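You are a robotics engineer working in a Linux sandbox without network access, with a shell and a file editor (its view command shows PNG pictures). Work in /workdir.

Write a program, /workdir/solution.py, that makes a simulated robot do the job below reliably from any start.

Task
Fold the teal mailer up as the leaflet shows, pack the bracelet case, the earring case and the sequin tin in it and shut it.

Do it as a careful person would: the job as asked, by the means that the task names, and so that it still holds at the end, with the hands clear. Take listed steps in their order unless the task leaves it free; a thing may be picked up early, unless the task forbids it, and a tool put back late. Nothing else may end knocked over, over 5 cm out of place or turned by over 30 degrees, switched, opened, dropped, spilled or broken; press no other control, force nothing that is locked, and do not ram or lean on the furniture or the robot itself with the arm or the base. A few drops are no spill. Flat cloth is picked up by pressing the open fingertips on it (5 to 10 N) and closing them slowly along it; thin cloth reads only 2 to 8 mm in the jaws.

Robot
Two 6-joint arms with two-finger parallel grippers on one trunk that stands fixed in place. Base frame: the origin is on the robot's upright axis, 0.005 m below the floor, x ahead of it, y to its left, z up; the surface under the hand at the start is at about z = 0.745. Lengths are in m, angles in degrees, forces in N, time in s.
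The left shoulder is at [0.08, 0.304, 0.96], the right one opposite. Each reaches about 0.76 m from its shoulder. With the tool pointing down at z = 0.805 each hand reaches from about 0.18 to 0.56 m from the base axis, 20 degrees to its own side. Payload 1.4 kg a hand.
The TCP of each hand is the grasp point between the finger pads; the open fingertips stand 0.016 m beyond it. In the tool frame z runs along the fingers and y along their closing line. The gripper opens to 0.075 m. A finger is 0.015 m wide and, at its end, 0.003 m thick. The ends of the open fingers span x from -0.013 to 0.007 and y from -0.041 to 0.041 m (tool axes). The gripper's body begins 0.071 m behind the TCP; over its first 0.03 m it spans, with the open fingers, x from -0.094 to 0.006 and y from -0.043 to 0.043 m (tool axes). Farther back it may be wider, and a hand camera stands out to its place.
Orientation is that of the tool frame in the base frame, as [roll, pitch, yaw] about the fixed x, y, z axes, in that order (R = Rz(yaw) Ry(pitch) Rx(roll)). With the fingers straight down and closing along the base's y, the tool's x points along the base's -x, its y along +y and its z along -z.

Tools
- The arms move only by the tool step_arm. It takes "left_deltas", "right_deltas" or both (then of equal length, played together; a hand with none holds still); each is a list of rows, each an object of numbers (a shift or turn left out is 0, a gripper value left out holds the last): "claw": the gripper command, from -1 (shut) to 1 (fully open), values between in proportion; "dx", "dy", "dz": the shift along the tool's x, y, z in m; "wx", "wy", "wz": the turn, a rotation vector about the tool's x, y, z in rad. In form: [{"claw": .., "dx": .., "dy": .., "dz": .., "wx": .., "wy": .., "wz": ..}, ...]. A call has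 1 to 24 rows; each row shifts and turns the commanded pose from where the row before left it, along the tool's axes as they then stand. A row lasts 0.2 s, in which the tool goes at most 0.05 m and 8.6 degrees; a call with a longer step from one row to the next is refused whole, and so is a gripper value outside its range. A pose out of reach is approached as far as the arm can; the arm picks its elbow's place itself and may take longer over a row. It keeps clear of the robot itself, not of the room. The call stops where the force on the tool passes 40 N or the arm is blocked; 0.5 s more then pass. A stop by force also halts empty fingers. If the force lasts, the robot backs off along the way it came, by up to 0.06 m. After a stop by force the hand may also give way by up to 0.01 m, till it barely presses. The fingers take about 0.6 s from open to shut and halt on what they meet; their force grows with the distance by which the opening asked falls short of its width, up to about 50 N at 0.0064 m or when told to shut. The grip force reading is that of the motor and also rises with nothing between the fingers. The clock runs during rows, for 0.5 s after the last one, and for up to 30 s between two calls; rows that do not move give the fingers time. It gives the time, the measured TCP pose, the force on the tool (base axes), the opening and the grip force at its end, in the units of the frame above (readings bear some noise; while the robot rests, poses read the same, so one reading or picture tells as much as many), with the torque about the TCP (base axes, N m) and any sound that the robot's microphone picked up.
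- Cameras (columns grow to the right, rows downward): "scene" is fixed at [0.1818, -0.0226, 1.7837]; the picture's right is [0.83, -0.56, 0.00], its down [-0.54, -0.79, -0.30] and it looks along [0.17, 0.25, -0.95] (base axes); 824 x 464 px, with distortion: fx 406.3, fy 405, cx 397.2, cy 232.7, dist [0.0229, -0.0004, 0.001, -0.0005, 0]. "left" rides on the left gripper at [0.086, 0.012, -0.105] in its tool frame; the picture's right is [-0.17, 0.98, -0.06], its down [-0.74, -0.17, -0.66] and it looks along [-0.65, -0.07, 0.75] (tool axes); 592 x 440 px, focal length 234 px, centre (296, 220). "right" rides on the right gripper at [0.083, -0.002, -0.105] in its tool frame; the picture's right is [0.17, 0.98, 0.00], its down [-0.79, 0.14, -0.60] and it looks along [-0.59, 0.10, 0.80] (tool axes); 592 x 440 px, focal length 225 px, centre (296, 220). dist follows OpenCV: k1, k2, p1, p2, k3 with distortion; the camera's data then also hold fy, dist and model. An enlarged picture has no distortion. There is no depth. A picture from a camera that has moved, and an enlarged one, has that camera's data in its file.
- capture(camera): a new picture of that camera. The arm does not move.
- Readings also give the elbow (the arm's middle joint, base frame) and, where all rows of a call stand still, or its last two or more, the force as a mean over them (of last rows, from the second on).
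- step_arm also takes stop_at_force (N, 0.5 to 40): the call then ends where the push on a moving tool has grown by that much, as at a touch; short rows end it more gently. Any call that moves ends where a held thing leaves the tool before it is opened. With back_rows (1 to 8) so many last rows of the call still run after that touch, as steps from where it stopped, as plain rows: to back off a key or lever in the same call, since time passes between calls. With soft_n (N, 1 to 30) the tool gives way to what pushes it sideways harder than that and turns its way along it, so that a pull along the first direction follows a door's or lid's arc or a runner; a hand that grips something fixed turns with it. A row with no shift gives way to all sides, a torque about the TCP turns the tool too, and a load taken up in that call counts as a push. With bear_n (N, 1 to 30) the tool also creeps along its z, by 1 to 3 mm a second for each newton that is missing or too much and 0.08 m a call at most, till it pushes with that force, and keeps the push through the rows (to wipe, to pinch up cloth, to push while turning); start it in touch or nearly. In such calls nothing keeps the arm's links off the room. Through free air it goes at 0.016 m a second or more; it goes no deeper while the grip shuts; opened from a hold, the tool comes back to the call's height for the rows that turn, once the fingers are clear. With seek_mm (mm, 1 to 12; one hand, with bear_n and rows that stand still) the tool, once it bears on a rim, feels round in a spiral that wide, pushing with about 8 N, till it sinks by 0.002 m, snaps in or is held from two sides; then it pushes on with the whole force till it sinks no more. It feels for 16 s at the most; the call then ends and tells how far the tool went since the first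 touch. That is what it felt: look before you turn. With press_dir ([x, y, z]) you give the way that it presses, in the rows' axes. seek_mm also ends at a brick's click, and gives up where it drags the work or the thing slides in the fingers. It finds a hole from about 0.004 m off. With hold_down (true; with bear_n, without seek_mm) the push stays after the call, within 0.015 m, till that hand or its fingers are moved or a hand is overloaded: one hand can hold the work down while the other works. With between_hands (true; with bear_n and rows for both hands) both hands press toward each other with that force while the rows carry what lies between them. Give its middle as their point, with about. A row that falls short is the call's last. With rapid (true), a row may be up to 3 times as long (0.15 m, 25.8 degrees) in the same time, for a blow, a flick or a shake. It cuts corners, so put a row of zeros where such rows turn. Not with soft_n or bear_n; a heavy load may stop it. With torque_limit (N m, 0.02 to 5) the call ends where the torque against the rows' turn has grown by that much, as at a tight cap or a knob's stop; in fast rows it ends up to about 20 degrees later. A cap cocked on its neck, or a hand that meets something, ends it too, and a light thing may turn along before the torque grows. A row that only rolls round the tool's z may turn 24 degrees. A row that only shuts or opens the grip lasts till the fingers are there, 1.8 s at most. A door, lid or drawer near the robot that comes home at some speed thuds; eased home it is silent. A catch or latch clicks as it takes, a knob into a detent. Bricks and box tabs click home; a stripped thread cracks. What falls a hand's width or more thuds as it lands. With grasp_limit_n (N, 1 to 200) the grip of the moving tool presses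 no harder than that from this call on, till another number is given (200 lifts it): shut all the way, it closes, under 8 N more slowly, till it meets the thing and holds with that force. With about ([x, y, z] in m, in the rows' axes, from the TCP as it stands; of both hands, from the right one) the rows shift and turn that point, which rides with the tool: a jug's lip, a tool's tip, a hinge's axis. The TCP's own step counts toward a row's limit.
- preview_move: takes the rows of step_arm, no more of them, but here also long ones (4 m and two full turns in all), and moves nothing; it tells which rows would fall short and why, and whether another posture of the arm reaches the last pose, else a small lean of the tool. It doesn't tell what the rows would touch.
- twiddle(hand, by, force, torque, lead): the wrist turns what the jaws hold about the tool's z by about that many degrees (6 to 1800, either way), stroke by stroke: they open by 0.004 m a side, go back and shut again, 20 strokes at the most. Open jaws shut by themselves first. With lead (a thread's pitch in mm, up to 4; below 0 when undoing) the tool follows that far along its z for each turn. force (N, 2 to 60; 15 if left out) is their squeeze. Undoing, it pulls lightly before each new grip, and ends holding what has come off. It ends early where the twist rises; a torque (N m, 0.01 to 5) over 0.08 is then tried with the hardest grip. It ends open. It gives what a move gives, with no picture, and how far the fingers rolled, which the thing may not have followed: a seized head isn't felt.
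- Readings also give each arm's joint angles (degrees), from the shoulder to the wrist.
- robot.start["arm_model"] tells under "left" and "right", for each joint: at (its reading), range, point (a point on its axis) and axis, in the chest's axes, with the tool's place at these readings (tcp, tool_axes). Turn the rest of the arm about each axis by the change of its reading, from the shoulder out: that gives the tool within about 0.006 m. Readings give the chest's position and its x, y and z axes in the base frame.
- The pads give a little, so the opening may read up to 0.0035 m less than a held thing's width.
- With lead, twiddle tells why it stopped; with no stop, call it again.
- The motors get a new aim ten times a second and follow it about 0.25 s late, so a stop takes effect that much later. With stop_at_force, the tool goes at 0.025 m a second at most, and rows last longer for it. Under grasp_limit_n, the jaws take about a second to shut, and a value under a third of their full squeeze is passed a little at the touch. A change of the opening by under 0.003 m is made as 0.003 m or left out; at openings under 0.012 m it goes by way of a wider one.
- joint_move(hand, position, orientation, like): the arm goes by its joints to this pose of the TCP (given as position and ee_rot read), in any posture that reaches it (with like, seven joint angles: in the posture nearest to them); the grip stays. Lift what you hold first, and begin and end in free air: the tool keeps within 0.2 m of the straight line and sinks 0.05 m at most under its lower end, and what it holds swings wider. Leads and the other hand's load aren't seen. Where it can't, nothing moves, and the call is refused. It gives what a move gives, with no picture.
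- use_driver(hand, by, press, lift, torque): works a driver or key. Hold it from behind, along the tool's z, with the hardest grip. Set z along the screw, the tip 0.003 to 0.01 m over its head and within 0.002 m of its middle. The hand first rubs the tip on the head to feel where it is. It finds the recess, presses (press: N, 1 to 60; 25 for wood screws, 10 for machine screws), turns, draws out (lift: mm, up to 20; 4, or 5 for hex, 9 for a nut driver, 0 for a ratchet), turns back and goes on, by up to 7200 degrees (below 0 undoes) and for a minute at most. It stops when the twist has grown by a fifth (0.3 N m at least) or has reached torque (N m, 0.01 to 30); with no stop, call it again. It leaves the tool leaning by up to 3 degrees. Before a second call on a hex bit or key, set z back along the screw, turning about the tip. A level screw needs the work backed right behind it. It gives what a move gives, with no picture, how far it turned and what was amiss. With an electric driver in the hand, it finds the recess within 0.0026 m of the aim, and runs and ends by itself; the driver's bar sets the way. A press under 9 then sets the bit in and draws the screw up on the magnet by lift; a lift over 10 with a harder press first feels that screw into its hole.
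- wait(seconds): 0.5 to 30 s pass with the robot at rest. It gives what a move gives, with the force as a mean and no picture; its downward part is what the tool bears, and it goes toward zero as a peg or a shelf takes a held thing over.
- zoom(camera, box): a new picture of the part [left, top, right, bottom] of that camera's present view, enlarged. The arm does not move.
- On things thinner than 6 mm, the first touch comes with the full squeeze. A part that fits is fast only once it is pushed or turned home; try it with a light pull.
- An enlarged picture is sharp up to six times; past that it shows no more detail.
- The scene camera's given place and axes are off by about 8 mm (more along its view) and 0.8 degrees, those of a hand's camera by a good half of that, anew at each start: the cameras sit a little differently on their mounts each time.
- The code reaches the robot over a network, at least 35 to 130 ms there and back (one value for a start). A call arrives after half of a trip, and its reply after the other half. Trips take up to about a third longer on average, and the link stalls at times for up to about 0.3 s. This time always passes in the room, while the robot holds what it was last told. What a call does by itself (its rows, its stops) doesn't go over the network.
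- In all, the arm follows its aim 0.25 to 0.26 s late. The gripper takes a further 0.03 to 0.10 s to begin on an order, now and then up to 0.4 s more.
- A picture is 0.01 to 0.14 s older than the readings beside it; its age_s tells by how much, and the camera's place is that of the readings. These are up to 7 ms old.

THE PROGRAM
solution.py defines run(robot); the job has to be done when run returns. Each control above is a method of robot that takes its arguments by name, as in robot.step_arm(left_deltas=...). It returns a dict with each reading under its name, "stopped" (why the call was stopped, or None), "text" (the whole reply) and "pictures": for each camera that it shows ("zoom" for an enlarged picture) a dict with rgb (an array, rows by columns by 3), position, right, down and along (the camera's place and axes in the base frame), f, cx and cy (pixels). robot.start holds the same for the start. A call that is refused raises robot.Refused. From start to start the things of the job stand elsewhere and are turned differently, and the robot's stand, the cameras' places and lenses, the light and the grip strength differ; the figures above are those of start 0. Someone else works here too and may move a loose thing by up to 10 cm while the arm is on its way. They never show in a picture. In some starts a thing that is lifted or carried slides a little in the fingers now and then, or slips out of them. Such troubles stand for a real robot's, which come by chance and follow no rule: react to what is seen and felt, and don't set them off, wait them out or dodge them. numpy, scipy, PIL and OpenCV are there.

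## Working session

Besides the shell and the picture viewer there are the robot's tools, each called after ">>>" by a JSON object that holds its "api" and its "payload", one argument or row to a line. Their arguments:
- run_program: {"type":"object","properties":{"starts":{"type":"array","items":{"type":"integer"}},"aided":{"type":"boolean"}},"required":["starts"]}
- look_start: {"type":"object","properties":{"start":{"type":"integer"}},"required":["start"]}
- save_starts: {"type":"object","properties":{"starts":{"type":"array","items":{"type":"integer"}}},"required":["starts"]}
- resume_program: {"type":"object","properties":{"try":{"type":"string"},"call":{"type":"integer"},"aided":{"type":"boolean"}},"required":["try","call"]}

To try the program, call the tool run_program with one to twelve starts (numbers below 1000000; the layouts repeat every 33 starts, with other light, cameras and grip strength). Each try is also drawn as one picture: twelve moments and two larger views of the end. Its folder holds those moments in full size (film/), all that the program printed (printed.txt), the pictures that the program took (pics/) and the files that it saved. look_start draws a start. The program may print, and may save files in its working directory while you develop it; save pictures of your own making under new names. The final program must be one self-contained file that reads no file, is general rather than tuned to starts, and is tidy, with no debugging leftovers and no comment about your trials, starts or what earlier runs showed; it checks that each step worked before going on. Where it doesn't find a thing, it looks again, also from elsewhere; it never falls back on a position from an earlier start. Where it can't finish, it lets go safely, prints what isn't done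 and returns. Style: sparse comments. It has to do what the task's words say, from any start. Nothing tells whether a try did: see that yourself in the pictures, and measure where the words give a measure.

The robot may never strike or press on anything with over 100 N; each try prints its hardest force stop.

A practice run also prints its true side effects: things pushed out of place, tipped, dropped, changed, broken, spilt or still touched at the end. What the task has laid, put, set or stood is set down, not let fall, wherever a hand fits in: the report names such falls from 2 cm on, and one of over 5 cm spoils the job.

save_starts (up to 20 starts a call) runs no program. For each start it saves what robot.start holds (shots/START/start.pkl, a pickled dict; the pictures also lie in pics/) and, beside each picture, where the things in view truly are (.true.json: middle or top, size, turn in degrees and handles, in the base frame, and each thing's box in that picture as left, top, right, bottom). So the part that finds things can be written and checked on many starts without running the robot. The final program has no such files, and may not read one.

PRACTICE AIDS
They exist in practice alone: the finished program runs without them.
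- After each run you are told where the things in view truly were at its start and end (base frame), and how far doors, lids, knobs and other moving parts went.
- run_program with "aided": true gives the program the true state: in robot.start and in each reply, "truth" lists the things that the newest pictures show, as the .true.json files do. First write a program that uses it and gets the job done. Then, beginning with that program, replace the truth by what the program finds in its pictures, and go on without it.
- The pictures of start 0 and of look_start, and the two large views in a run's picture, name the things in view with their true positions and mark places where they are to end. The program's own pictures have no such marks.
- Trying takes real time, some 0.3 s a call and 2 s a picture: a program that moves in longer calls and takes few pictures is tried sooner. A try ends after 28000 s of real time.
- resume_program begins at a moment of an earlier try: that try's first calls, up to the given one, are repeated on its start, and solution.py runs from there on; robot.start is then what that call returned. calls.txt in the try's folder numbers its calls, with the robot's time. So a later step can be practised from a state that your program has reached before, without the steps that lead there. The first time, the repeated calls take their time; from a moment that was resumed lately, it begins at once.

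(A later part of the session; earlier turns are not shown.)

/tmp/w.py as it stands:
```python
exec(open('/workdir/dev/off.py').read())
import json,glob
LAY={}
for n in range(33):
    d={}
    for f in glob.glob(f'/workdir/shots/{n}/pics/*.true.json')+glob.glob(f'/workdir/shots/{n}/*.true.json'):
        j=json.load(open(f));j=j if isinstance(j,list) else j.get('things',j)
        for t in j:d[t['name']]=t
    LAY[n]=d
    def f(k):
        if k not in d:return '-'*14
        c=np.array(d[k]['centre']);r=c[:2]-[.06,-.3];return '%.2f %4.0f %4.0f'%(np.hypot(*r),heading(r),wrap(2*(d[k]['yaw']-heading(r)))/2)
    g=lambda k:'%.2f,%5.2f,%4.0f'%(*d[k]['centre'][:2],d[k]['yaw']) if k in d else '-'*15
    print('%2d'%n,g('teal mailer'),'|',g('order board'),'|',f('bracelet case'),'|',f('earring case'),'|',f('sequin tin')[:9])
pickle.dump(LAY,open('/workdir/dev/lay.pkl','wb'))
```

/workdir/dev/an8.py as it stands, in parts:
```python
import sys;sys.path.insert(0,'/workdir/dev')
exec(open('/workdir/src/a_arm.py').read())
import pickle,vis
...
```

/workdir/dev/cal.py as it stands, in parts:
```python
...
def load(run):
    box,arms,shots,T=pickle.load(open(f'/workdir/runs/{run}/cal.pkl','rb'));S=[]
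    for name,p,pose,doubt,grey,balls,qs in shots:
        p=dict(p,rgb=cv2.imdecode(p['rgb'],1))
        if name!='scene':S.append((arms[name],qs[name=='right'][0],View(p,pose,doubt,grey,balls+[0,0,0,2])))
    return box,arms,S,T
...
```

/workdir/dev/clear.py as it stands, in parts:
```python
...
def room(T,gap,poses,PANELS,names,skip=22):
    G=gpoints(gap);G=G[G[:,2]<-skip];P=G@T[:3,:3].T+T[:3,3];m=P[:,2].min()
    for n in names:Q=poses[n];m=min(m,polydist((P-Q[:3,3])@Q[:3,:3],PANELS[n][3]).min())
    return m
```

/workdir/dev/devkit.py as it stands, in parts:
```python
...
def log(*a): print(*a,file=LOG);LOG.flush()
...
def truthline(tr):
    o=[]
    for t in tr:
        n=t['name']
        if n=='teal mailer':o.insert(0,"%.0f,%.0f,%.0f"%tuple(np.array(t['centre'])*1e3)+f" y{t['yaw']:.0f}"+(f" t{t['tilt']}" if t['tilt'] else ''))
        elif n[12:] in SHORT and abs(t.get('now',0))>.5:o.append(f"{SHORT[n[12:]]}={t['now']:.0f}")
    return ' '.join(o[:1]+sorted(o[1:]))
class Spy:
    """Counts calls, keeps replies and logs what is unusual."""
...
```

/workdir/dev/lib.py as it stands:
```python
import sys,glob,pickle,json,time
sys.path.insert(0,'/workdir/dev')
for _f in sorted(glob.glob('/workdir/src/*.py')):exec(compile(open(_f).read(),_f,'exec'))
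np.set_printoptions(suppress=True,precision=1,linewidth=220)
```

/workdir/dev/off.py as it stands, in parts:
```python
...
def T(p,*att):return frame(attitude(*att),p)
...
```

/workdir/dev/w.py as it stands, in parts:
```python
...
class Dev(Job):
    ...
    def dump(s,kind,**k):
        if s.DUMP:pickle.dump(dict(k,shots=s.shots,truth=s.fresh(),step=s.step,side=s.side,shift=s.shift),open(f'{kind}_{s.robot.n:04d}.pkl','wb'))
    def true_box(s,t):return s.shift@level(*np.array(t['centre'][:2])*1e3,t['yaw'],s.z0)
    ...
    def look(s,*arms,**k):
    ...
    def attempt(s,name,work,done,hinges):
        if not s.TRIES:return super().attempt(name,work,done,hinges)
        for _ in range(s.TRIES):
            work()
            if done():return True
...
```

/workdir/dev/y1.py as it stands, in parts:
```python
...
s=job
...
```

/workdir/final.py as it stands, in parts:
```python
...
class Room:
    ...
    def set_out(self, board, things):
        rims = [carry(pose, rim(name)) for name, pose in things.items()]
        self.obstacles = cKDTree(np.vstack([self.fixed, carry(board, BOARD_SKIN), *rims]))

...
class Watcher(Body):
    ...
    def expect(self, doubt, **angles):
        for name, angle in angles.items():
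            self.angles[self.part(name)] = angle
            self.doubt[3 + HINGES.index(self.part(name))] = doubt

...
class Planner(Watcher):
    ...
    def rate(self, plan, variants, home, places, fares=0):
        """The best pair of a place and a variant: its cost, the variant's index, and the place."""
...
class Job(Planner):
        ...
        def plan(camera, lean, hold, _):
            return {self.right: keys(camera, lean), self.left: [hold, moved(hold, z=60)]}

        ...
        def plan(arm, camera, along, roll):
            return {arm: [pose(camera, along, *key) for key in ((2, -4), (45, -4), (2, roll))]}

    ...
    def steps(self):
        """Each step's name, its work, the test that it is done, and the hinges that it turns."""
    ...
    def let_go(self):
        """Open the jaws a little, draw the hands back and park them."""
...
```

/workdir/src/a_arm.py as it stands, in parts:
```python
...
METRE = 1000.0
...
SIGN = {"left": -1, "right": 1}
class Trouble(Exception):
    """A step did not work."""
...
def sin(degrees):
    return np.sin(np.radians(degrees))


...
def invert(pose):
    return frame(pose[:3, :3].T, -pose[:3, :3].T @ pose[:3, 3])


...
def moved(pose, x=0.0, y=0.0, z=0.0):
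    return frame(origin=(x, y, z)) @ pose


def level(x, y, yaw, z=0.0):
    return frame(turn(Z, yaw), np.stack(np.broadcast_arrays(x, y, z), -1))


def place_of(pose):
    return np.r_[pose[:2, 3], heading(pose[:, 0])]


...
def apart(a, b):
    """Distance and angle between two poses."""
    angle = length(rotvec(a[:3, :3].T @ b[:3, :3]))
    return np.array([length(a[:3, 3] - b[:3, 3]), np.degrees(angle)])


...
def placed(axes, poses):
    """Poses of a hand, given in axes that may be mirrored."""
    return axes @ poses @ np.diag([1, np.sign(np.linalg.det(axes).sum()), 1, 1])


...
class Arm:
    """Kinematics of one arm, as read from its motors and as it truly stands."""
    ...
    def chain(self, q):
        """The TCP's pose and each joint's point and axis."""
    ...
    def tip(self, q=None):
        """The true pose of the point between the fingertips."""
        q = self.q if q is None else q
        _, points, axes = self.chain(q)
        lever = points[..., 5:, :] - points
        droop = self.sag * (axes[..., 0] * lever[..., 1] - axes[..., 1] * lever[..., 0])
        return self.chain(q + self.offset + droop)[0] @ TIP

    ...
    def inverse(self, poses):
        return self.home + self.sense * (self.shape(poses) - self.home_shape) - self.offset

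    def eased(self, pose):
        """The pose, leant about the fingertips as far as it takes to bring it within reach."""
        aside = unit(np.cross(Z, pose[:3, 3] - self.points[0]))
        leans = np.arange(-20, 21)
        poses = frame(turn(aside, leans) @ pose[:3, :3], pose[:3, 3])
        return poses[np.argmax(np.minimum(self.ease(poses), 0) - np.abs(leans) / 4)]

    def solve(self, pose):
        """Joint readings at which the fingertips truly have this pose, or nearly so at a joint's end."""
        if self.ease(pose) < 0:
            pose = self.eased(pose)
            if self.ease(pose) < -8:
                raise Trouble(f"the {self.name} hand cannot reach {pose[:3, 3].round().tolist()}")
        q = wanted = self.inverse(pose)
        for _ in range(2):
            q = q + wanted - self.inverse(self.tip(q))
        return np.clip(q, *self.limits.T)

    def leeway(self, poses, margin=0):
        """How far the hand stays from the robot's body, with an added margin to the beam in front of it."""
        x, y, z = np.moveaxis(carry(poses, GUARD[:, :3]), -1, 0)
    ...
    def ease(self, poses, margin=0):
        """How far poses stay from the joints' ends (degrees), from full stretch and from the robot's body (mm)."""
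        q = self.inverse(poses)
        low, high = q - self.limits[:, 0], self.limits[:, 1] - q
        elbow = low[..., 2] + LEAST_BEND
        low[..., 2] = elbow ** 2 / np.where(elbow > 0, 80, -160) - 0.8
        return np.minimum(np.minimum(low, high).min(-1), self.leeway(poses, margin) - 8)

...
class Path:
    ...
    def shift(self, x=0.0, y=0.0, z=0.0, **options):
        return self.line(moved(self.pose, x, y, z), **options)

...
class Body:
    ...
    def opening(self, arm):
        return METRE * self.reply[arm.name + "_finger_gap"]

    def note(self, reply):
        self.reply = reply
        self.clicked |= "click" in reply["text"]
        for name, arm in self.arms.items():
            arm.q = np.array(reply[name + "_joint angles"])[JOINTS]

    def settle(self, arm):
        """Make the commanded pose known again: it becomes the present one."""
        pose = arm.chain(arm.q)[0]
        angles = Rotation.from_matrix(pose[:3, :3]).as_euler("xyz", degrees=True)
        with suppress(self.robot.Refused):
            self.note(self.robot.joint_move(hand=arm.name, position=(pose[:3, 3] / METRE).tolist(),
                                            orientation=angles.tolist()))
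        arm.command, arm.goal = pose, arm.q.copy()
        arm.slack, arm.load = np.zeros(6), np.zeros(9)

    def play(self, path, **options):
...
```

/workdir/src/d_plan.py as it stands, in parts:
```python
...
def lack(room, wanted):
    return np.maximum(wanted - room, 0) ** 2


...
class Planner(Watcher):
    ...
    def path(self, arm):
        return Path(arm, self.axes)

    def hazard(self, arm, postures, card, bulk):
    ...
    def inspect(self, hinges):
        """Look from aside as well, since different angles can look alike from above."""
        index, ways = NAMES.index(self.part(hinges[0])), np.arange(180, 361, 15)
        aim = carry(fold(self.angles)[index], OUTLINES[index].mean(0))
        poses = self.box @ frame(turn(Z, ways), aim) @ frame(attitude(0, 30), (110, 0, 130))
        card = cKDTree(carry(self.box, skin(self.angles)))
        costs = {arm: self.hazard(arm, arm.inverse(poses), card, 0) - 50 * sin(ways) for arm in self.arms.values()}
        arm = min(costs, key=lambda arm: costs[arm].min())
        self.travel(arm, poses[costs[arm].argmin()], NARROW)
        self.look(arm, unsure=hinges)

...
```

```bash
cd /workdir && python3 - <<'E'
def edit(p,pairs):
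    t=open(p).read()
    for a,b in pairs:
        assert t.count(a)==1,a
        t=t.replace(a,b)
    open(p,'w').write(t)
edit('src/a_arm.py',[("""            pose = self.eased(pose)
            if self.ease(pose) < -8:
                raise Trouble(f"the {self.name} hand cannot reach {pose[:3, 3].round().tolist()}")
        q = wanted = self.inverse(pose)
        for _ in range(2):
            q = q + wanted - self.inverse(self.tip(q))
        return np.clip(q, *self.limits.T)
""","""            pose = self.eased(pose)
        q = wanted = self.inverse(pose)
        wanted[2] = max(wanted[2], self.limits[2, 0])
        for _ in range(2):
            q = q + wanted - self.inverse(self.tip(q))
        q = np.clip(q, *self.limits.T)
        if self.ease(pose) < -8 or apart(self.tip(q), pose)[0] > 50:
            raise Trouble(f"the {self.name} hand cannot reach {pose[:3, 3].round().tolist()}")
        return q
"""),
('''        """Make the commanded pose known again: it becomes the present one."""
        pose = arm.chain(arm.q)[0]
        angles = Rotation.from_matrix(pose[:3, :3]).as_euler("xyz", degrees=True)
        with suppress(self.robot.Refused):
            self.note(self.robot.joint_move(hand=arm.name, position=(pose[:3, 3] / METRE).tolist(),
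                                            orientation=angles.tolist()))
        arm.command, arm.goal = pose, arm.q.copy()
        arm.slack, arm.load = np.zeros(6), np.zeros(9)
''','''        """Make the commanded pose known again: it becomes the present one, or else one a little above it."""
        above = [np.clip(arm.inverse(moved(arm.tip(), z=lift)), *arm.limits.T) for lift in (10, 25, 50)]
        arm.command, arm.goal = arm.chain(arm.q)[0], arm.q.copy()
        arm.slack, arm.load = np.zeros(6), np.zeros(9)
        for q in (arm.goal, *above):
            pose = arm.chain(q)[0]
            angles = Rotation.from_matrix(pose[:3, :3]).as_euler("xyz", degrees=True)
            with suppress(self.robot.Refused):
                self.note(self.robot.joint_move(hand=arm.name, position=(pose[:3, 3] / METRE).tolist(),
                                                orientation=angles.tolist()))
                arm.command, arm.goal = pose, q
                return
''')])
edit('src/d_plan.py',[("""        costs = {arm: self.hazard(arm, arm.inverse(poses), card, 0) - 50 * sin(ways) for arm in self.arms.values()}
""","""        costs = {arm: self.hazard(arm, arm.inverse(poses), card, 0) + 10 * lack(arm.ease(poses), 3) - 50 * sin(ways)
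                 for arm in self.arms.values()}
""")])
E
python3 dev/y1.py | head -3; cat dev/all.sh; nproc
cat > solution.py <<'E'
import sys;sys.path.insert(0,'/workdir/dev');import w
from w import *
def run(robot):
    job=Dev.__new__(Dev);n,T,job.__dict__=pickle.load(open('/workdir/runs/144_start367/ck01.pkl','rb'));job.robot=Spy(robot,n)
    job.note(robot.start);s=job
    s.box=s.shift@level(341,315,-94,744)
    s.angles|={'front':89,'back':88,'lid':-8,'tuck':13,'left front ear':84,'left back ear':83,'right front ear':90,'right back ear':90,'right outer':90,'right top':77,'right inner':102,'left outer':34,'left top':50,'left inner':12}
    for a in job.arms.values():job.settle(a);a.gap=job.opening(a)
    a=job.right
    print(a.q,a.goal,a.tip()[:3,3])
    job.let_go()
    print(a.q,a.goal,a.tip()[:3,3])
    print(open('log.txt').read())
E
```

```text
-300 746.8562179410552
left 10 minz 894.0 haz max 8.0 end 0.0 [300.3 341.1 894.5] [  4.3  -9.6 130.2  48.8 119.5  73. ]
straight at 13.693825784832185 13.727172102020077 [ 2.3 -1.  -0.3 -1.1  2.   1.3] [-1.6 -1.   0.6  2.4 -0.6  0.4]
cd /workdir; bash dev/dd.sh "range(0,33,2)" "range(1,33,2)" | grep . | sed -E 's/\[0\] box \[[^]]*\]//; s/  +/ /g' | sort -k2 -n > /tmp/all.txt
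2
```

>>> {"api": "resume_program", "payload": {
  "try": "143_start367",
  "call": 654,
  "aided": true
}}

```text
start 367: the program ran to its end; ended at 1293 s after 7 calls; force stops 1, the hardest at 66 N; side effects: none; picture: runs/146_start367/film.png
truly, at the start (base frame, m): teal mailer middle [0.431, 0.388, 0.744], turned -49.0 degrees; bracelet case middle [0.592, -0.025, 0.76], turned -60.0 degrees; teal mailer inside top [0.434, 0.391, 0.746], turned -49.0 degrees; earring case middle [0.513, 0.022, 0.76], turned 76.0 degrees; sequin tin middle [0.443, 0.087, 0.76], turned 46.0 degrees; teal mailer front wall middle [0.361, 0.327, 0.744], turned to 0.0 degrees (shut 90.0, open 0.0); teal mailer left front ear middle [0.281, 0.419, 0.744], turned to -0.0 degrees (shut 90.0, open 0.0); teal mailer right front ear middle [0.443, 0.236, 0.744], turned to -0.0 degrees (shut 90.0, open 0.0); teal mailer left outer wall middle [0.345, 0.486, 0.744], turned to 0.0 degrees (shut 90.0, open 0.0); teal mailer right outer wall middle [0.517, 0.291, 0.744], turned to 0.0 degrees (shut 90.0, open 0.0); teal mailer back wall middle [0.501, 0.45, 0.744], turned to -0.0 degrees (shut 90.0, open 0.0); teal mailer left wall top middle [0.322, 0.512, 0.744], turned to 0.0 degrees (shut 90.0, open 0.0); teal mailer right wall top middle [0.54, 0.265, 0.744], turned to 0.0 degrees (shut 90.0, open 0.0); teal mailer left inner wall middle [0.299, 0.538, 0.744], turned to 0.0 degrees (shut 90.0, open 0.0); teal mailer left back ear middle [0.419, 0.541, 0.744], turned to 0.0 degrees (shut 90.0, open 0.0); teal mailer right back ear middle [0.581, 0.357, 0.744], turned to 0.0 degrees (shut 90.0, open 0.0)
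truly, at the end (base frame, m): teal mailer middle [0.341, 0.315, 0.744], turned -94.0 degrees; bracelet case middle [0.589, -0.035, 0.76], turned -51.0 degrees; teal mailer inside top [0.345, 0.315, 0.746], turned -94.0 degrees; earring case middle [0.504, 0.0, 0.76], turned 84.0 degrees; sequin tin middle [0.439, 0.05, 0.76], turned 54.0 degrees; teal mailer left inner wall middle [0.351, 0.463, 0.817], turned to 12.3 degrees (shut 90.0, open 0.0); teal mailer left lid wing middle [0.423, 0.42, 0.867], turned to -0.7 degrees (shut 90.0, open 0.0); teal mailer left wall top middle [0.352, 0.466, 0.783], turned to 49.7 degrees (shut 90.0, open 0.0); teal mailer left front ear middle [0.313, 0.415, 0.775], turned to 84.2 degrees (shut 90.0, open 0.0); teal mailer left outer wall middle [0.35, 0.44, 0.762], turned to 34.1 degrees (shut 90.0, open 0.0); teal mailer left back ear middle [0.383, 0.411, 0.775], turned to 83.1 degrees (shut 90.0, open 0.0); teal mailer tuck flap middle [0.422, 0.31, 0.953], turned to 13.5 degrees (shut 90.0, open 0.0); teal mailer lid middle [0.414, 0.31, 0.866], turned to -7.9 degrees (shut 90.0, open 0.0); teal mailer front wall middle [0.279, 0.32, 0.776], turned to 89.3 degrees (shut 90.0, open 0.0); teal mailer back wall middle [0.403, 0.311, 0.776], turned to 88.3 degrees (shut 90.0, open 0.0); teal mailer right wall top middle [0.334, 0.22, 0.808], turned to 76.8 degrees (shut 90.0, open 0.0)
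truly, parts that move: teal mailer front wall turns from 90 (shut) to 0 (open) degrees: 0 at the start, 0 to 89.3 on the way, 89.3 at the end; teal mailer left front ear turns from 90 (shut) to 0 (open) degrees: -0 at the start, -0 to 84.2 on the way, 84.2 at the end; teal mailer right front ear turns from 90 (shut) to 0 (open) degrees: -0 at the start, -0 to -0 on the way, -0 at the end; teal mailer left outer wall turns from 90 (shut) to 0 (open) degrees: 0 at the start, 0 to 34.1 on the way, 34.1 at the end; teal mailer right outer wall turns from 90 (shut) to 0 (open) degrees: 0 at the start, 0 to 89.7 on the way, 89.7 at the end; teal mailer back wall turns from 90 (shut) to 0 (open) degrees: -0 at the start, -0 to 88.3 on the way, 88.3 at the end; teal mailer left wall top turns from 90 (shut) to 0 (open) degrees: 0 at the start, 0 to 49.7 on the way, 49.7 at the end; teal mailer right wall top turns from 90 (shut) to 0 (open) degrees: 0 at the start, 0 to 76.8 on the way, 76.8 at the end
[ 45.7  75.4  45.9  89.5  93.9 -18.3] [ 45.6  75.2  45.8  85.   93.8 -18.2] [322.4 -55.3 752.6]
[ -1.8   0.8 100.5  79.9  87.8  -0.9] [ -2.3   0.9 100.6  80.6  88.   -1.3] [ 293.2 -297.   982. ]
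   REFUSED joint_move it found no way there; nothing moved
```

```bash
cd /workdir && grep -h -B1 "REFUSED" runs/*/log.txt | cut -c1-210 | sed -E 's/#[0-9]+//' | sort | uniq -c | sort -rn | head -20; echo; grep -h "!!" runs/1[0-3]*/log.txt | grep -c -E "stopped|out of reach"; cat dev/dd.sh; cp /tmp/all.txt /tmp/all_old.txt; ls -la /tmp/all.txt; (time bash dev/all.sh) > /tmp/all.log 2>&1 &
cat > /workdir/solution.py <<'E'
import sys;sys.path.insert(0,'/workdir/dev');import w
from w import *
def run(robot):
    s=Dev.__new__(Dev);n,T,s.__dict__=pickle.load(open('/workdir/runs/144_start361/ck01.pkl','rb'));s.robot=Spy(robot,n)
    r=s.robot.wait(seconds=.5);s.note(r);T={}
    for c in('left','scene'):T|={t['name']:t for t in s.robot.capture(camera=c)['truth']}
    T|={t['name']:t for t in robot.start.get('truth') or []}
    print(truthline(T.values()));B=s.true_box(T['teal mailer'])
    print(invert(B)@s.left.tip(),s.opening(s.left),s.left.q)
    pickle.dump((T,s.left.q,s.right.q,s.opening(s.left)),open('state.pkl','wb'))
E
```

```text
      6    REFUSED joint_move it found no way there; nothing moved
      3 --
      2 TROUBLE an arm fell short
      1    !! right hand out of reach, approached as far as the arm can: row 1 (row 1: joint 4 at its end (1 is at the shoulder); short by 0.028 m and 7.0 degrees)
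      1    !! right hand out of reach, approached as far as the arm can: row 1 (row 1: joint 4 at its end (1 is at the shoulder); short by 0.013 m and 3.0 degrees)

58
cd /workdir;(python3 dev/dry.py a "$1" & python3 dev/dry.py b "$2"; wait) | grep -v ^While
python3 - <<'P'
import re,os;V=os.environ.get('V')
for d in 'ab':
    t=open(f'/tmp/dry{d}/log.txt').read().replace("'","").replace(', ',',').replace('left','L').replace('right','R')
    for blk in t.split('=== ')[1:]:
        o=''
        for st in re.split(r'\n(?=\[\d+\])',blk):
            L=st.split('\n');x=[]
            for l in L[1:]:
                l=' '.join(l.split())
                if l.startswith('station'):
                    if '>' in l:
                        if V or int(l.split()[1].split('>')[1])>20:x.append(l[8:])
                    elif int(l.split()[1])>15:x.append(l[8:])
                elif l.startswith('travel'):
                    v=[int(k) for k in re.findall(r'-?\d+',l)]
                    if min(v)<-6:x.append(f'T{l[7]}{min(v)}@{v.index(min(v))}/{len(v)-1}')
                elif l and not l.startswith(('STOP','DONE')):x.append(l.replace('crowd,strain,risk',''))
            if x or not o:o+=(L[0].split()[0] if o else L[0])+' '+' '.join(x)+' '
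        print(o+'\n')
P
-rw-r--r-- 1 agent agent 3279 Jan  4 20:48 /tmp/all.txt
```

>>> {"api": "resume_program", "payload": {
  "try": "143_start361",
  "call": 762,
  "aided": true
}}

```text
start 361: the program ran to its end; ended at 1436 s after 3 calls; force stops 0; side effects: none; picture: runs/147_start361/film.png
truly, at the start (base frame, m): teal mailer middle [0.403, 0.079, 0.732], turned -108.0 degrees; bracelet case middle [0.464, -0.286, 0.748], turned 151.0 degrees; teal mailer inside top [0.407, 0.078, 0.734], turned -108.0 degrees; earring case middle [0.365, -0.242, 0.748], turned -115.0 degrees; sequin tin middle [0.281, -0.215, 0.748], turned 130.0 degrees; teal mailer front wall middle [0.315, 0.108, 0.732], turned to 0.0 degrees (shut 90.0, open 0.0); order board middle [0.376, -0.254, 0.735], turned -123.0 degrees; teal mailer right inner wall middle [0.34, -0.11, 0.732], turned to 0.0 degrees (shut 90.0, open 0.0); teal mailer right front ear middle [0.278, -0.008, 0.732], turned to -0.0 degrees (shut 90.0, open 0.0); teal mailer left front ear middle [0.355, 0.224, 0.732], turned to -0.0 degrees (shut 90.0, open 0.0); teal mailer right wall top middle [0.351, -0.077, 0.732], turned to 0.0 degrees (shut 90.0, open 0.0); teal mailer right outer wall middle [0.362, -0.044, 0.732], turned to 0.0 degrees (shut 90.0, open 0.0); teal mailer left outer wall middle [0.444, 0.202, 0.732], turned to 0.0 degrees (shut 90.0, open 0.0); teal mailer back wall middle [0.492, 0.05, 0.732], turned to -0.0 degrees (shut 90.0, open 0.0); teal mailer left wall top middle [0.455, 0.236, 0.732], turned to 0.0 degrees (shut 90.0, open 0.0); teal mailer right back ear middle [0.452, -0.066, 0.732], turned to 0.0 degrees (shut 90.0, open 0.0)
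truly, at the end (base frame, m): teal mailer middle [0.448, 0.029, 0.732], turned -88.0 degrees; bracelet case middle [0.482, 0.033, 0.742], turned -88.0 degrees; teal mailer inside top [0.452, 0.029, 0.734], turned -88.0 degrees; earring case middle [0.43, -0.003, 0.742], turned -86.0 degrees; sequin tin middle [0.427, 0.059, 0.742], turned -147.0 degrees; teal mailer tuck flap middle [0.505, 0.031, 0.934], turned to 52.1 degrees (shut 90.0, open 0.0); teal mailer lid middle [0.517, 0.032, 0.855], turned to -7.4 degrees (shut 90.0, open 0.0); teal mailer left lid wing middle [0.491, 0.116, 0.859], turned to 93.9 degrees (shut 90.0, open 0.0); teal mailer right lid wing middle [0.498, -0.055, 0.859], turned to 93.5 degrees (shut 90.0, open 0.0); teal mailer left wall top middle [0.444, 0.124, 0.795], turned to 87.9 degrees (shut 90.0, open 0.0); teal mailer back wall middle [0.509, 0.031, 0.764], turned to 89.9 degrees (shut 90.0, open 0.0); teal mailer right wall top middle [0.452, -0.066, 0.795], turned to 89.8 degrees (shut 90.0, open 0.0); teal mailer left inner wall middle [0.444, 0.12, 0.764], turned to 91.4 degrees (shut 90.0, open 0.0); teal mailer left outer wall middle [0.444, 0.127, 0.764], turned to 89.6 degrees (shut 90.0, open 0.0); teal mailer front wall middle [0.386, 0.026, 0.763], turned to 89.8 degrees (shut 90.0, open 0.0); teal mailer right inner wall middle [0.452, -0.062, 0.764], turned to 89.5 degrees (shut 90.0, open 0.0)
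truly, parts that move: teal mailer front wall turns from 90 (shut) to 0 (open) degrees: 0 at the start, 0 to 154.3 on the way, 89.8 at the end; teal mailer right inner wall turns from 90 (shut) to 0 (open) degrees: 0 at the start, -3.3 to 114.5 on the way, 89.5 at the end; teal mailer right front ear turns from 90 (shut) to 0 (open) degrees: -0 at the start, -48.1 to 154.7 on the way, 89.5 at the end; teal mailer left front ear turns from 90 (shut) to 0 (open) degrees: -0 at the start, -48.1 to 153.9 on the way, 89.5 at the end; teal mailer right wall top turns from 90 (shut) to 0 (open) degrees: 0 at the start, -0.3 to 105.4 on the way, 89.8 at the end; teal mailer right outer wall turns from 90 (shut) to 0 (open) degrees: 0 at the start, -0.1 to 90.5 on the way, 89.6 at the end; teal mailer left outer wall turns from 90 (shut) to 0 (open) degrees: 0 at the start, 0 to 90.5 on the way, 89.6 at the end; teal mailer back wall turns from 90 (shut) to 0 (open) degrees: -0 at the start, -0.2 to 147.5 on the way, 89.9 at the end
448,29,732 y-88 B=90 L=-7 Lbe=90 Lfe=90 Li=91 Lo=90 Lt=88 Lw=94 Rt=90 Rw=94 T=52
[[ -1.   -0.    0.  -11.4]
 [ -0.    0.9   0.3  81.7]
 [ -0.    0.3  -0.9 233.3]
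 [  0.    0.    0.    1. ]] 19.2 [ 37.   52.2  28.3  76.9  98.9 -52.6]
```

```bash
cd /workdir && cat /tmp/all.log; cp /tmp/all.txt /tmp/all_before.txt; cat > dev/y2.py <<'E'
import w
from w import *
def go(robot,old=False,cls=Dev,stop=True):
    if old:
        G={};exec(open('/workdir/old/src_141/a_arm.py').read(),G);Arm.solve=G['Arm'].solve;Arm.shape=G['Arm'].shape
    class D(cls):
        TRACE=('shut',);CAM='own';DUMP=False;STOP=stop;first=True
        def station(s,plan,variants,*a,**k):
            if s.first:
                s.side='left';log(s.left.ease(placed(s.axes,np.array(plan(s.left)[s.left]))),s.rate(plan,variants,HOME,place_of(s.box)[None]));s.side='left';return [s.left]
            return super().station(plan,variants,*a,**k)
        def approach(s,*a):
            if s.first:s.first=False;s.look(s.left)
            else:super().approach(*a)
    s=D.__new__(D);n,T,s.__dict__=pickle.load(open('/workdir/runs/144_start361/ck01.pkl','rb'));s.robot=Spy(robot,n)
    T,s.left.q,s.right.q,g=pickle.load(open('/workdir/runs/147_start361/state.pkl','rb'))
    for a in s.arms.values():s.settle(a);a.gap=s.opening(a)
    s.box=s.true_box(T['teal mailer']);s.things={};s.packed=set(THINGS);s.latched=set(SIGN);s.seated=set(SIGN);s.towable=True;s.step=22;s.room.set_out(s.board,{})
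    for s.side in SIGN:s.fix(**LOCKED|dict(top=87,inner=92.5));s.expect(3,wing=93)
    s.expect(3,lid=-7,tuck=52)
    try:log(s.attempt(*list(s.steps())[22]))
    except Exception as e:log('FAIL',repr(e),traceback.format_exc()[-600:])
E
echo "import sys;sys.path.insert(0,'/workdir/dev');import y2
def run(robot): y2.go(robot,old=True)" > solution.py; sed -i 's/try:log(s.attempt/s.TRIES=int(stop)\n    try:log(s.attempt/' dev/y2.py
```

```text
real	20m51.114s
user	38m19.844s
sys	1m34.640s
```

>>> {"api": "resume_program", "payload": {
  "try": "143_start361",
  "call": 762,
  "aided": true
}}

```text
start 361: the program ran to its end; ended at 1474 s after 44 calls; force stops 0; side effects: mailer lid is still touched; mailer flap is still touched; picture: runs/148_start361/film.png
truly, at the start (base frame, m): teal mailer middle [0.403, 0.079, 0.732], turned -108.0 degrees; bracelet case middle [0.464, -0.286, 0.748], turned 151.0 degrees; teal mailer inside top [0.407, 0.078, 0.734], turned -108.0 degrees; earring case middle [0.365, -0.242, 0.748], turned -115.0 degrees; sequin tin middle [0.281, -0.215, 0.748], turned 130.0 degrees; teal mailer front wall middle [0.315, 0.108, 0.732], turned to 0.0 degrees (shut 90.0, open 0.0); order board middle [0.376, -0.254, 0.735], turned -123.0 degrees; teal mailer right inner wall middle [0.34, -0.11, 0.732], turned to 0.0 degrees (shut 90.0, open 0.0); teal mailer right front ear middle [0.278, -0.008, 0.732], turned to -0.0 degrees (shut 90.0, open 0.0); teal mailer left front ear middle [0.355, 0.224, 0.732], turned to -0.0 degrees (shut 90.0, open 0.0); teal mailer right wall top middle [0.351, -0.077, 0.732], turned to 0.0 degrees (shut 90.0, open 0.0); teal mailer right outer wall middle [0.362, -0.044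, 0.732], turned to 0.0 degrees (shut 90.0, open 0.0); teal mailer left outer wall middle [0.444, 0.202, 0.732], turned to 0.0 degrees (shut 90.0, open 0.0); teal mailer back wall middle [0.492, 0.05, 0.732], turned to -0.0 degrees (shut 90.0, open 0.0); teal mailer left wall top middle [0.455, 0.236, 0.732], turned to 0.0 degrees (shut 90.0, open 0.0); teal mailer right back ear middle [0.452, -0.066, 0.732], turned to 0.0 degrees (shut 90.0, open 0.0)
truly, at the end (base frame, m): teal mailer middle [0.325, 0.466, 0.819], turned 44.0 degrees; bracelet case middle [0.295, 0.495, 0.822], turned 44.0 degrees; earring case middle [0.35, 0.486, 0.817], turned 44.0 degrees; sequin tin middle [0.305, 0.447, 0.841], turned -15.0 degrees; teal mailer tuck flap middle [0.337, 0.547, 0.978], turned to 90.6 degrees (shut 90.0, open 0.0); teal mailer lid middle [0.303, 0.549, 0.922], turned to 7.3 degrees (shut 90.0, open 0.0); teal mailer left lid wing middle [0.263, 0.478, 0.956], turned to 93.8 degrees (shut 90.0, open 0.0); teal mailer right lid wing middle [0.377, 0.588, 0.891], turned to 93.3 degrees (shut 90.0, open 0.0); teal mailer left wall top middle [0.271, 0.429, 0.913], turned to 87.9 degrees (shut 90.0, open 0.0); teal mailer back wall middle [0.284, 0.519, 0.838], turned to 89.8 degrees (shut 90.0, open 0.0); teal mailer left inner wall middle [0.269, 0.42, 0.883], turned to 91.4 degrees (shut 90.0, open 0.0); teal mailer front wall middle [0.374, 0.437, 0.857], turned to 89.9 degrees (shut 90.0, open 0.0); teal mailer left outer wall middle [0.264, 0.415, 0.885], turned to 89.6 degrees (shut 90.0, open 0.0); teal mailer right inner wall middle [0.39, 0.537, 0.813], turned to 89.5 degrees (shut 90.0, open 0.0); teal mailer right front ear middle [0.417, 0.516,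 0.816], turned to 89.5 degrees (shut 90.0, open 0.0); order board middle [0.376, -0.254, 0.735], turned -123.0 degrees
truly, parts that move: teal mailer front wall turns from 90 (shut) to 0 (open) degrees: 0 at the start, 0 to 89.9 on the way, 89.9 at the end; teal mailer right inner wall turns from 90 (shut) to 0 (open) degrees: 0 at the start, 0 to 89.5 on the way, 89.5 at the end; teal mailer right front ear turns from 90 (shut) to 0 (open) degrees: -0 at the start, -0 to 89.5 on the way, 89.5 at the end; teal mailer left front ear turns from 90 (shut) to 0 (open) degrees: -0 at the start, -0 to 89.5 on the way, 89.5 at the end; teal mailer right wall top turns from 90 (shut) to 0 (open) degrees: 0 at the start, 0 to 89.8 on the way, 89.8 at the end; teal mailer right outer wall turns from 90 (shut) to 0 (open) degrees: 0 at the start, 0 to 89.6 on the way, 89.6 at the end; teal mailer left outer wall turns from 90 (shut) to 0 (open) degrees: 0 at the start, 0 to 89.6 on the way, 89.6 at the end; teal mailer back wall turns from 90 (shut) to 0 (open) degrees: -0 at the start, -0 to 91.2 on the way, 89.8 at the end
```

```bash
cd /workdir && sed -E "s/ (Lfe|Lbe|Rbe|Rfe|Lw|Rw|Ro|Lo|Li|Lt|Rt|Ri|B|F)=[-0-9]+//g" $(ls -d runs/* | tail -1)/log.txt | cut -c1-170; cat /tmp/all_before.txt | cut -c1-260
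```

```text
[ 8.9 16.1 46.8 56.9 38.5 20.9] (np.float64(0.7960201960823197), 0, array([436.3,  55.4, -84.2]))
  #36 448,29,732 y-88 L=-7 T=52 |414,0.61 e8,26,-0
    ~38 shut l [ 11  88 231] lag [-1 -1  1] g19 F [ 3 -4 -1] 448,29,732 y-88 L=-7 T=52
    ~40 shut l [ 13  90 230] lag [1 1 0] g19 F [0 0 1] 448,29,732 y-88 L=-7 T=52
    ~42 go l [ 12  73 202] lag [ 0 -4 -7] g48 F [-5  7  5] 448,29,732 y-88 L=-2 T=74
    ~44 go l [ 13  69 195] lag [ 1 -2 -1] g56 F [-2  4  4] 448,29,732 y-88 L=-1 T=85
    ~46 go l [ 13  72 184] lag [1 2 6] g60 F [-1  1  4] 448,29,732 y-88 L=2 T=94
    ~48 go l [ 12  67 170] lag [0 0 8] g54 F [ 1 -2  5] 448,29,732 y-88 L=5 T=110
    ~50 go l [ 13  65 161] lag [ 1 -2  0] g54 F [ 2 -4  5] 448,29,732 y-88 L=8 T=122
    ~52 go l [ 12  57 154] lag [ 1 -5 -7] g42 F [-6  6  5] 448,29,732 y-88 L=6 T=130
    ~54 go l [ 14  45 151] lag [ 2 -1 -3] g42 F [-5  4  5] 448,29,732 y-88 L=6 T=133
    ~56 go l [ 14  34 142] lag [ 2  1 -2] g40 F [-3  3  3] 448,29,732 y-88 L=9 T=140
    ~58 go l [ 12  25 131] lag [0 3 0] g41 F [-3  4  3] 448,29,732 y-88 L=13 T=140
    ~60 go l [ 12  21 120] lag [-1  7  3] g45 F [-5  6  4] 448,28,732 y-88 L=15 T=131
    ~62 go l [  9  18 109] lag [-3  8  7] g48 F [-2  4  3] 446,28,732 y-87 L=19 T=124
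    ~64 go l [ 9 14 97] lag [-4  8  7] g48 F [-2  3  5] 445,28,732 y-87 L=28 T=122
    ~66 go l [ 9  9 82] lag [-3  5  8] g48 F [0 2 6] 445,28,732 y-87 L=39 T=124
    ~68 tuck_in l [ 8 18 95] lag [-6 19 12] g69 F [ 3 -2  7] 429,26,732 y-88 L=12 T=83
    ~70 shut l [ 6 16 90] lag [-9 18 25] g68 F [ 1 -2 19] 428,26,732 y-88 L=15 T=82
    ~72 shut l [ 10  16 180] lag [ 2  1 -2] g68 F [ 4 -3 -2] 428,25,732 y-88 L=13 T=74
FAIL Trouble('the mailer is not where it was')   File "/workdir/dev/y2.py", line 22, in go
    try:log(s.attempt(*list(s.steps())[22]))
            ~~~~~~~~~^^^^^^^^^^^^^^^^^^^^^^
  File "/workdir/dev/w.py", line 92, in attempt
    work()
    ~~~~^^
  File "/workdir/src/e_job.py", line 847, in shut
    self.look(arm, unsure=["lid", "tuck"])
    ~~~~~~~~~^^^^^^^^^^^^^^^^^^^^^^^^^^^^^
  File "/workdir/dev/w.py", line 50, in look
    try:fit=super().look(*arms,**k)
            ~~~~~~~~~~~~^^^^^^^^^^^
  File "/workdir/src/d_plan.py", line 89, in look
    raise Trouble("the mailer is not where it was")
w.Trouble: the mailer is not where it was

start 0 [12] 4615>32 L392,229,-51 BOARD+0 34 r 32 [ 4 20 5] r: ease-1@[0] room8@[4,24] l: [16] grasp l 1,4 [17] grasp l 0,16 [18] grasp l 0,16 
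start 1 [16] grasp l 0,16 [17] grasp l 0,16 [18] grasp l 0,24 
start 2 [4] TL-10@30/30 [16] grasp r 0,16 [17] grasp r 0,16 [18] grasp r 0,16 
start 3 [16] grasp r 0,16 [17] grasp r 0,16 [18] grasp r 0,16 
start 4 [2] TR-12@0/2 [8] 55797>26 L401,220,-131 37>25 L391,256,-121 29 r 50,0 [ 3 2 22] r: room2@[1,10] l: [9] 14749>69 L329,291,-67 BOARD+23 55 r 50,40 [34 16 0] r: ease-0@[0] l: [10] BOARD+20 [11] BOARD+0 [12] 9000>82 L318,177,-80 BOARD+14 69 r 20 [39 18 10
start 5 [16] grasp r 0,16 [17] grasp r 0,16 [18] grasp r 0,16 
start 6 [16] grasp r 1,4 [17] grasp r 0,16 [18] grasp r 0,16 
start 7 [16] grasp r 0,20 [17] grasp r 0,16 [18] grasp r 0,16 
start 8 [5] 953>30 L342,449,-92 [16] grasp l 0,20 [17] grasp l 0,16 [18] grasp l 0,16 
start 9 [16] grasp r 0,16 [17] grasp r 0,16 [18] grasp r 0,16 
start 10 [1] TR-52@0/5 [2] 17 r l,90,35,38 [ 0 10 0] l: ease1@[0] [8] BOARD+0 [9] BOARD-1 [16] grasp r 0,16 [17] grasp r 0,16 [18] grasp r 0,16 
start 11 [16] grasp l 3,28 [17] grasp l 0,16 [18] grasp l 0,16 
start 12 [4] FAIL Trouble(the L hand cannot reach [273.0,190.0,796.0]) solve:261<line:329<back:335<leave_front:395<tow:413<tow:41 
start 13 [5] TL-15@0/15 [6] TR-23@26/26 [16] grasp r 0,16 [17] grasp r 0,24 [18] grasp r 16,40 
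start 14 [16] grasp l 0,16 [17] grasp l 0,16 [18] grasp l 0,24 
start 15 [16] grasp r 0,16 [17] grasp r 0,16 [18] grasp r 0,16 
start 16 [2] 488>25 L450,63,-64 16 r l,-90,-35,38 [16] grasp r 0,16 [17] grasp r 0,16 [18] grasp r 0,16 
start 17 [2] 1208>38 L476,165,-80 28 r l,90,-35,38 [ 0 19 0] l: ease-1@[2] [16] grasp r 0,16 [17] grasp r 0,16 [18] grasp r 0,16 
start 18 [2] TR-76@0/5 [16] grasp r 0,16 [17] grasp r 0,16 [18] grasp r 0,24 
start 19 [5] 4536>21 L419,419,-67 [16] grasp r 0,16 [17] grasp r 0,16 [18] grasp r 0,16 
start 20 [16] grasp l 0,16 [17] grasp l 0,16 [18] grasp l 2,28 
start 21 [16] grasp r 0,16 [17] grasp r 0,16 [18] grasp r 1,24 
start 22 [12] [ 0 0 10] r: room6@[2,14] l: [16] grasp r 0,20 [17] grasp r 0,16 [18] grasp r 0,16 
start 23 [16] grasp r 0,16 [17] grasp r 0,16 [18] grasp r 0,16 
start 24 [16] grasp r 0,16 [17] grasp r 0,16 [18] grasp r 0,16 
start 25 [12] 1593>40 L356,245,-49 122>47 L341,245,-64 BOARD+10 43 r 32 [ 6 2 31] r: ease4@[3] room-1@[2,14] l: [16] grasp l 33,24 TL-7@33/33 TL-9@2/2 [17] grasp l 0,16 [18] grasp l 0,16 
start 26 [5] 2952>25 L391,407,-90 [16] grasp r 0,16 [17] grasp r 0,16 [18] grasp r 0,16 
start 27 [16] grasp r 0,16 [17] grasp r 0,16 [18] grasp r 0,16 
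start 28 [2] TR-89@0/5 [5] 1178>24 L380,134,-80 [16] grasp r 0,16 [17] grasp r 0,16 [18] grasp r 0,16 
start 29 [16] grasp r 0,16 [17] grasp r 0,16 [18] grasp r 0,16 
start 30 [12] 728>40 L348,254,-60 38 r 32 [ 0 17 18] r: ease-0@[3] room3@[2,13] l: [16] grasp l 0,16 [17] grasp l 0,16 [18] grasp l 1,24 
start 31 [16] grasp r 0,16 [17] grasp r 0,16 [18] grasp r 0,16 
start 32 [2] 231>46 L466,146,-84 36 r l,90,-35,38 [ 0 25 2] l: ease-2@[2] [16] grasp r 0,16 [17] grasp r 0,16 [18] grasp r 0,16 
```

```bash
cd /workdir && sed -n 1,215p src/c_sight.py; cat dev/lk.py; ls runs/148_start361/pics | head
```

```text
# ------------------------------------------------------------------- sight

def tint(rgb):
    """Red and blue against green, as logarithms."""
    light = np.log(rgb.astype(np.float32) + 8)
    return light[..., ::2] - light[..., 1:2]


def grey_of(picture):
    colours = tint(picture["rgb"])
    return np.median(colours[(picture["rgb"].max(-1) > 70) & (np.abs(colours[..., 0]) < 0.4)], axis=0)


def pick(image, pixels, outside=0):
    """The image's values at these pixels."""
    grid = np.float32(pixels).reshape(-1, *pixels.shape[-2:])
    values = cv2.remap(image, grid, None, cv2.INTER_LINEAR, borderValue=outside)
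    return values.reshape(pixels.shape[:-1] + image.shape[2:])


def project(lens, points):
    """Pixels of points that are given in a camera's axes."""
    x, y = np.moveaxis(np.clip(points[..., :2] / np.maximum(points[..., 2:], 1), -3, 3), -1, 0)
    k1, k2, p1, p2, k3 = np.zeros(5) if lens.get("dist") is None else lens["dist"]
    square = x * x + y * y
    bulge = 1 + square * (k1 + square * (k2 + square * k3)) + 2 * (p1 * y + p2 * x)
    return np.stack([(x * bulge + p2 * square) * lens["f"] + lens["cx"] - 0.5,
                     (y * bulge + p1 * square) * lens.get("fy", lens["f"]) + lens["cy"] - 0.5], -1)


class View:
    """A picture, the pose of its camera, and how far that pose may be off (mm, degrees)."""

    def __init__(self, picture, pose, doubt, grey, balls):
        self.picture, self.pose, self.doubt = picture, pose, np.repeat(doubt, 3)
        self.rgb = cv2.GaussianBlur(picture["rgb"].astype(np.float32), (0, 0), 0.7)
        self.tint = tint(self.rgb) - np.float32(grey)
        self.teal = np.clip((-self.tint[..., 0] - 0.15) / 0.2, 0, 1)
        self.green = np.maximum(self.rgb[..., 1] - self.rgb[..., 0] * np.float32(np.exp(-grey[0])), 0)
        y, x = np.indices(self.teal.shape)[:, 2::4, 2::4] + 0.5
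        self.rays = unit(np.stack([x - picture["cx"], y - picture["cy"], 0 * x + picture["f"]], -1))
        self.hidden = self.covered(balls)

    def pixels(self, points):
        return project(self.picture, carry(invert(self.pose), points))

    def covered(self, balls):
        """Where these balls stand in the way."""
        middles, radii = carry(invert(self.pose), balls[:, :3]), balls[:, 3]
        tangent = (middles ** 2).sum(1) - radii ** 2
        apart_from_lens = tangent > 30 ** 2
        met = (self.rays @ middles[apart_from_lens].T > np.sqrt(tangent[apart_from_lens])).any(-1)
        return cv2.resize(cv2.dilate(np.float32(met), np.ones((3, 3))), self.teal.shape[::-1])

    def mismatch(self, panels):
        """How much of the picture is teal beside these panels, or not teal on them, as a share of its teal."""
        seen = self.hidden[2::4, 2::4] < 0.5
        teal = self.teal[2::4, 2::4][seen]
        return np.abs(teal - np.isfinite(cast(panels, np.zeros(3), self.rays[seen]))).sum() / (teal.sum() + 800)

    def edges(self, box, angles, change, span):
        """The edge points in sight.

        For each: how it shifts with each unknown, how well each shift suits, its panel, its share of the
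        picture's edge there, and whether it is bound to show.
        """
        into = invert(self.pose @ nudge(change))
        panels = into @ box @ fold(angles)
        own = panels[EDGE_PANEL]
        points, outward, normal = each(own, EDGE) + own[:, :3, 3], each(own, EDGE_OUT), own[:, :3, 2]
        facing = -(unit(points) * normal).sum(1)
        face = normal * np.sign(facing)[:, None]
        cut = EDGE_NEIGHBOUR < 0
        bared = cut & ((unit(points) * outward).sum(1) < -0.3)
        points = points + HALF_CARD * face
        pixels = project(self.picture, points)
        rates = np.stack([project(self.picture, points + axis) - pixels for axis in np.eye(3)], 1)
        across = unit((np.cross(normal, outward)[..., None] * rates).sum(1)[:, ::-1] * [1, -1])
        across *= np.sign(((outward[..., None] * rates).sum(1) * across).sum(1))[:, None]
        slope = (rates * across[:, None]).sum(-1)

        def depth(shift):
            return cast(panels, np.zeros(3), unit(points + shift * unit(slope)))

        lone = np.isinf(depth(3.5)) & np.isinf(depth(7))
        bent = (normal * panels[EDGE_NEIGHBOUR, :3, 2]).sum(1) < cos(35)
        keep = ((cut | bent) & (bared | (np.abs(facing) > 0.08)) & (points[:, 2] > 30) & (depth(-2.5) < np.inf)
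                & (depth(0) > length(points) - 6) & (pick(self.hidden, pixels, 1) < 0.5))
        keep[0] |= not keep.any()

        axes = np.vstack([panels[0, :3, 2], each(panels[1:], np.cross([PANELS[n][2] for n in HINGES], Z))])
        pivots = each(panels, np.array([place * way for _, place, way, _ in PANELS.values()])) + panels[:, :3, 3]
        turning = np.radians((np.cross(axes, points[:, None] - pivots) * slope[:, None]).sum(-1))
        turning[:, 1:] *= HANGS_ON[EDGE_PANEL]
        shifts = np.c_[slope @ panels[0, :3, :2], turning, -slope, np.radians(np.cross(slope, points))]
        pixels, ends = pixels[keep], (lone | bared)[keep]
        shares = 1 / np.exp(-cdist(pixels, pixels, "sqeuclidean") / 32).sum(1)
        profiles = self.profiles(pixels, across[keep], span, ends[:, None], lone[keep, None])
        return shifts[keep], profiles, EDGE_PANEL[keep], shares, ends

    def profiles(self, pixels, across, span, ends, lone):
        """How much like the card's edge the picture looks, each half pixel along these lines."""
        line = pixels[:, None] + np.arange(-span - 4, span + 4.1, 0.5)[:, None] * across[:, None]
        green, teal, hidden = pick(self.green, line), pick(self.teal, line), pick(self.hidden, line, 1)

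        def at(values, shift):
            return values[:, 8 + shift:values.shape[1] - 8 + shift]

        drop = (at(green, -2) - at(green, 2)) / (np.maximum(at(green, -5), at(green, 5)) + 8)
        match = np.where(ends, np.maximum(drop, 0), np.abs(drop)) * at(teal, -5) * (1 - 0.8 * lone * at(teal, 8))
        return np.where(at(hidden, 0) > 0.5, 0.1, np.tanh(match))


def search(shifts, profiles, state, doubt):
    """The change of the unknowns that puts the most edge points on edges."""
    middle, rows = profiles.shape[1] // 2, np.arange(len(profiles))[:, None]
    width = middle // 8 | 1
    merit = np.pad(cv2.blur(cv2.dilate(np.float32(profiles), np.ones((1, width))), (width, 1)), ((0, 0), (1, 1)))
    singles = np.eye(len(state))[:, None] * np.linspace(-3, 3, 61)[:, None]
    places = np.array(list(product(np.linspace(-2.5, 2.5, 15), repeat=3))) @ np.eye(len(state))[:3]
    step = np.zeros(len(state))
    for moves in [places, *singles[3:3 + len(HINGES)], places / 5]:
        trials = step + moves * doubt
        cells = np.clip(2 * shifts @ trials.T + middle + 1.5, 0, 2 * middle + 2).astype(int)
        step = trials[np.argmax(merit[rows, cells].sum(0) - (((state + trials) / doubt) ** 2).sum(1))]
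    return step


def polish(shifts, profiles, state, doubt):
    """The change of the unknowns that brings edge points onto the nearest edges, and the doubt that is left."""
    middle, rows = profiles.shape[1] // 2, np.arange(len(profiles))
    peak = np.argmax((profiles * (1 - 0.4 * np.abs(np.linspace(-1, 1, 2 * middle + 1))))[:, 1:-1], 1) + 1
    before, best, after = (profiles[rows, peak + k] for k in (-1, 0, 1))
    miss = (peak - middle + np.clip((after - before) / np.maximum(4 * best - 2 * before - 2 * after, 1e-3), -1, 1)) / 2
    step = np.zeros(len(state))
    for _ in range(4):
        weight = (best > 0.15) * best / (1 + (middle / 6) ** 2) / (1 + ((miss - shifts @ step) * 8 / middle) ** 2)
        spread = np.linalg.inv(shifts.T * weight @ shifts + np.diag(doubt ** -2.0))
        step = spread @ (shifts.T * weight @ miss - state / doubt ** 2)
    return step, np.sqrt(np.diag(spread)), best


class Fit:
    """The mailer's model laid on the edges in some views. The doubt is that of its x, y, yaw and hinges."""

    def __init__(self, views, box, angles, doubt):
        count = len(doubt)
        doubt = np.concatenate([doubt] + [view.doubt for view in views])
        state = np.zeros(len(doubt))
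        for span in (60, 40, 24, 12, 7, 4, 3):
            state[3:count] = np.maximum(state[3:count], LOWEST - [*angles.values()])
            self.box = box @ level(*state[:3])
            self.angles = {name: angles[name] + change for name, change in zip(HINGES, state[3:])}
            changes = state[count:].reshape(-1, 6)
            self.cameras = [view.pose @ nudge(change) for view, change in zip(views, changes)]
            found = [view.edges(self.box, self.angles, change, span) for view, change in zip(views, changes)]
            shifts = np.vstack([np.c_[own[:, :count], np.kron(which, own[:, count:])]
                                for which, (own, *_) in zip(np.eye(len(views)), found)])
            _, profiles, panels, shares, ends = map(np.concatenate, zip(*found))
            if span > 20:
                state += search(shifts, profiles, state, doubt)
            else:
                step, left, match = polish(shifts, profiles, state, doubt)
                state += step
        shown = np.clip((match - 0.1) / 0.2, 0, 1)
        merit = shares * (shown - np.where(ends, 0.65, 0.42))
        self.doubt, self.share = left[:count], np.average(shown, weights=shares * ends + 1e-9)
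        self.suspicion = -(merit * ends) @ HANGS_ON[panels]
        mismatch = sum(view.mismatch(invert(camera) @ self.box @ fold(self.angles))
                       for view, camera in zip(views, self.cameras))
        self.score = merit.sum() - 300 * mismatch
        self.matched = int(shown.sum())


# -------------------------------------------------------------------- room

CELL = 4
GRID = np.stack(np.meshgrid(np.arange(0, 940, CELL), np.arange(-760, 900, CELL), 0.0, indexing="ij"), -1)[:, :, 0]
MOUNTS = np.array([[60, y, z, 62] for y in (-300, 300) for z in (870, 930, 990)])


def disc(radius):
    return cv2.getStructuringElement(cv2.MORPH_ELLIPSE, (2 * radius + 1,) * 2)


def from_above(view, height):
    """The pixels of a level grid, and which of its cells the robot leaves in sight."""
    cells, lens = GRID + height * Z, view.pose[:3, 3]
    pixels = view.pixels(cells)
    seen = pick(view.hidden, pixels, 1) < 0.05
    for top in (800, 850):
        x, y, _ = np.moveaxis(cells + (lens - cells) * (top - height) / (lens[2] - height), -1, 0)
        seen &= (x > 165) | (np.abs(y) > 445)
    return pixels, seen


def shading(view, height):
    """The colours of a level grid, how sharply they change, and which cells are in sight."""
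    pixels, seen = from_above(view, height)
    light = np.log(cv2.GaussianBlur(pick(view.rgb, pixels), (0, 0), 0.7) + 8)
    return light, cv2.morphologyEx(light, cv2.MORPH_GRADIENT, disc(1)).max(-1), cv2.erode(np.uint8(seen), disc(3)) > 0


def find_mailer(view, box, angles, yaws):
    """The pose at which the mailer's shape covers the most teal, or None."""
    height, lens = box[2, 3], view.pose[:3, 3] - box[:3, 3]
    pixels, seen = from_above(view, height)
    teal = (pick(view.teal, pixels) > 0.5) & (pick(view.tint, pixels)[..., 1] < 0.3)
    votes = np.float32(seen * (2.0 * teal - 1))
    outlines = [carry(pose, outline) for pose, outline in zip(fold(angles), OUTLINES)]
    best, pose = 0.2, None
    for yaw in yaws:
        card = np.zeros((171, 171), np.float32)
"""lk.py run...: back wall before/after squaring, calls from the last look to the click"""
import sys,glob,re
for r in sys.argv[1:]:
  for d in sorted(glob.glob(f'/workdir/runs/{r}_*')):
    try:t=open(d+'/log.txt').read()
    except FileNotFoundError:continue
    o=[]
    for a in (12,13):
        m=re.search(r'^\[%d\].*?(?=^\[|^DONE|\Z)'%a,t,re.S|re.M)
        if not m:continue
        s='';last=0
        for l in m[0].split('\n'):
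            n=re.match(r'  #(\d+) ',l)
            if not n:continue
            if 'click' in l:s+=f' click+{int(n[1])-last}'
            elif '|' in l:
                last=int(n[1]);l=l.split('|')[0];b=re.search(r' B=(\d+)',l);s+=' B'+b[1] if b else ''
                tp=re.search(r' %st=(\d+)'%'RL'[a-12],l)
                if tp and int(tp[1])>30:s+='/t'+tp[1]
        o.append(s)
    print(d.split('/')[-1],' ||'.join(o))
823_zoom.json
823_zoom.png
826_left.json
826_left.png
827_zoom.json
827_zoom.png
829_left.json
829_left.png
831_left.json
831_left.png
```

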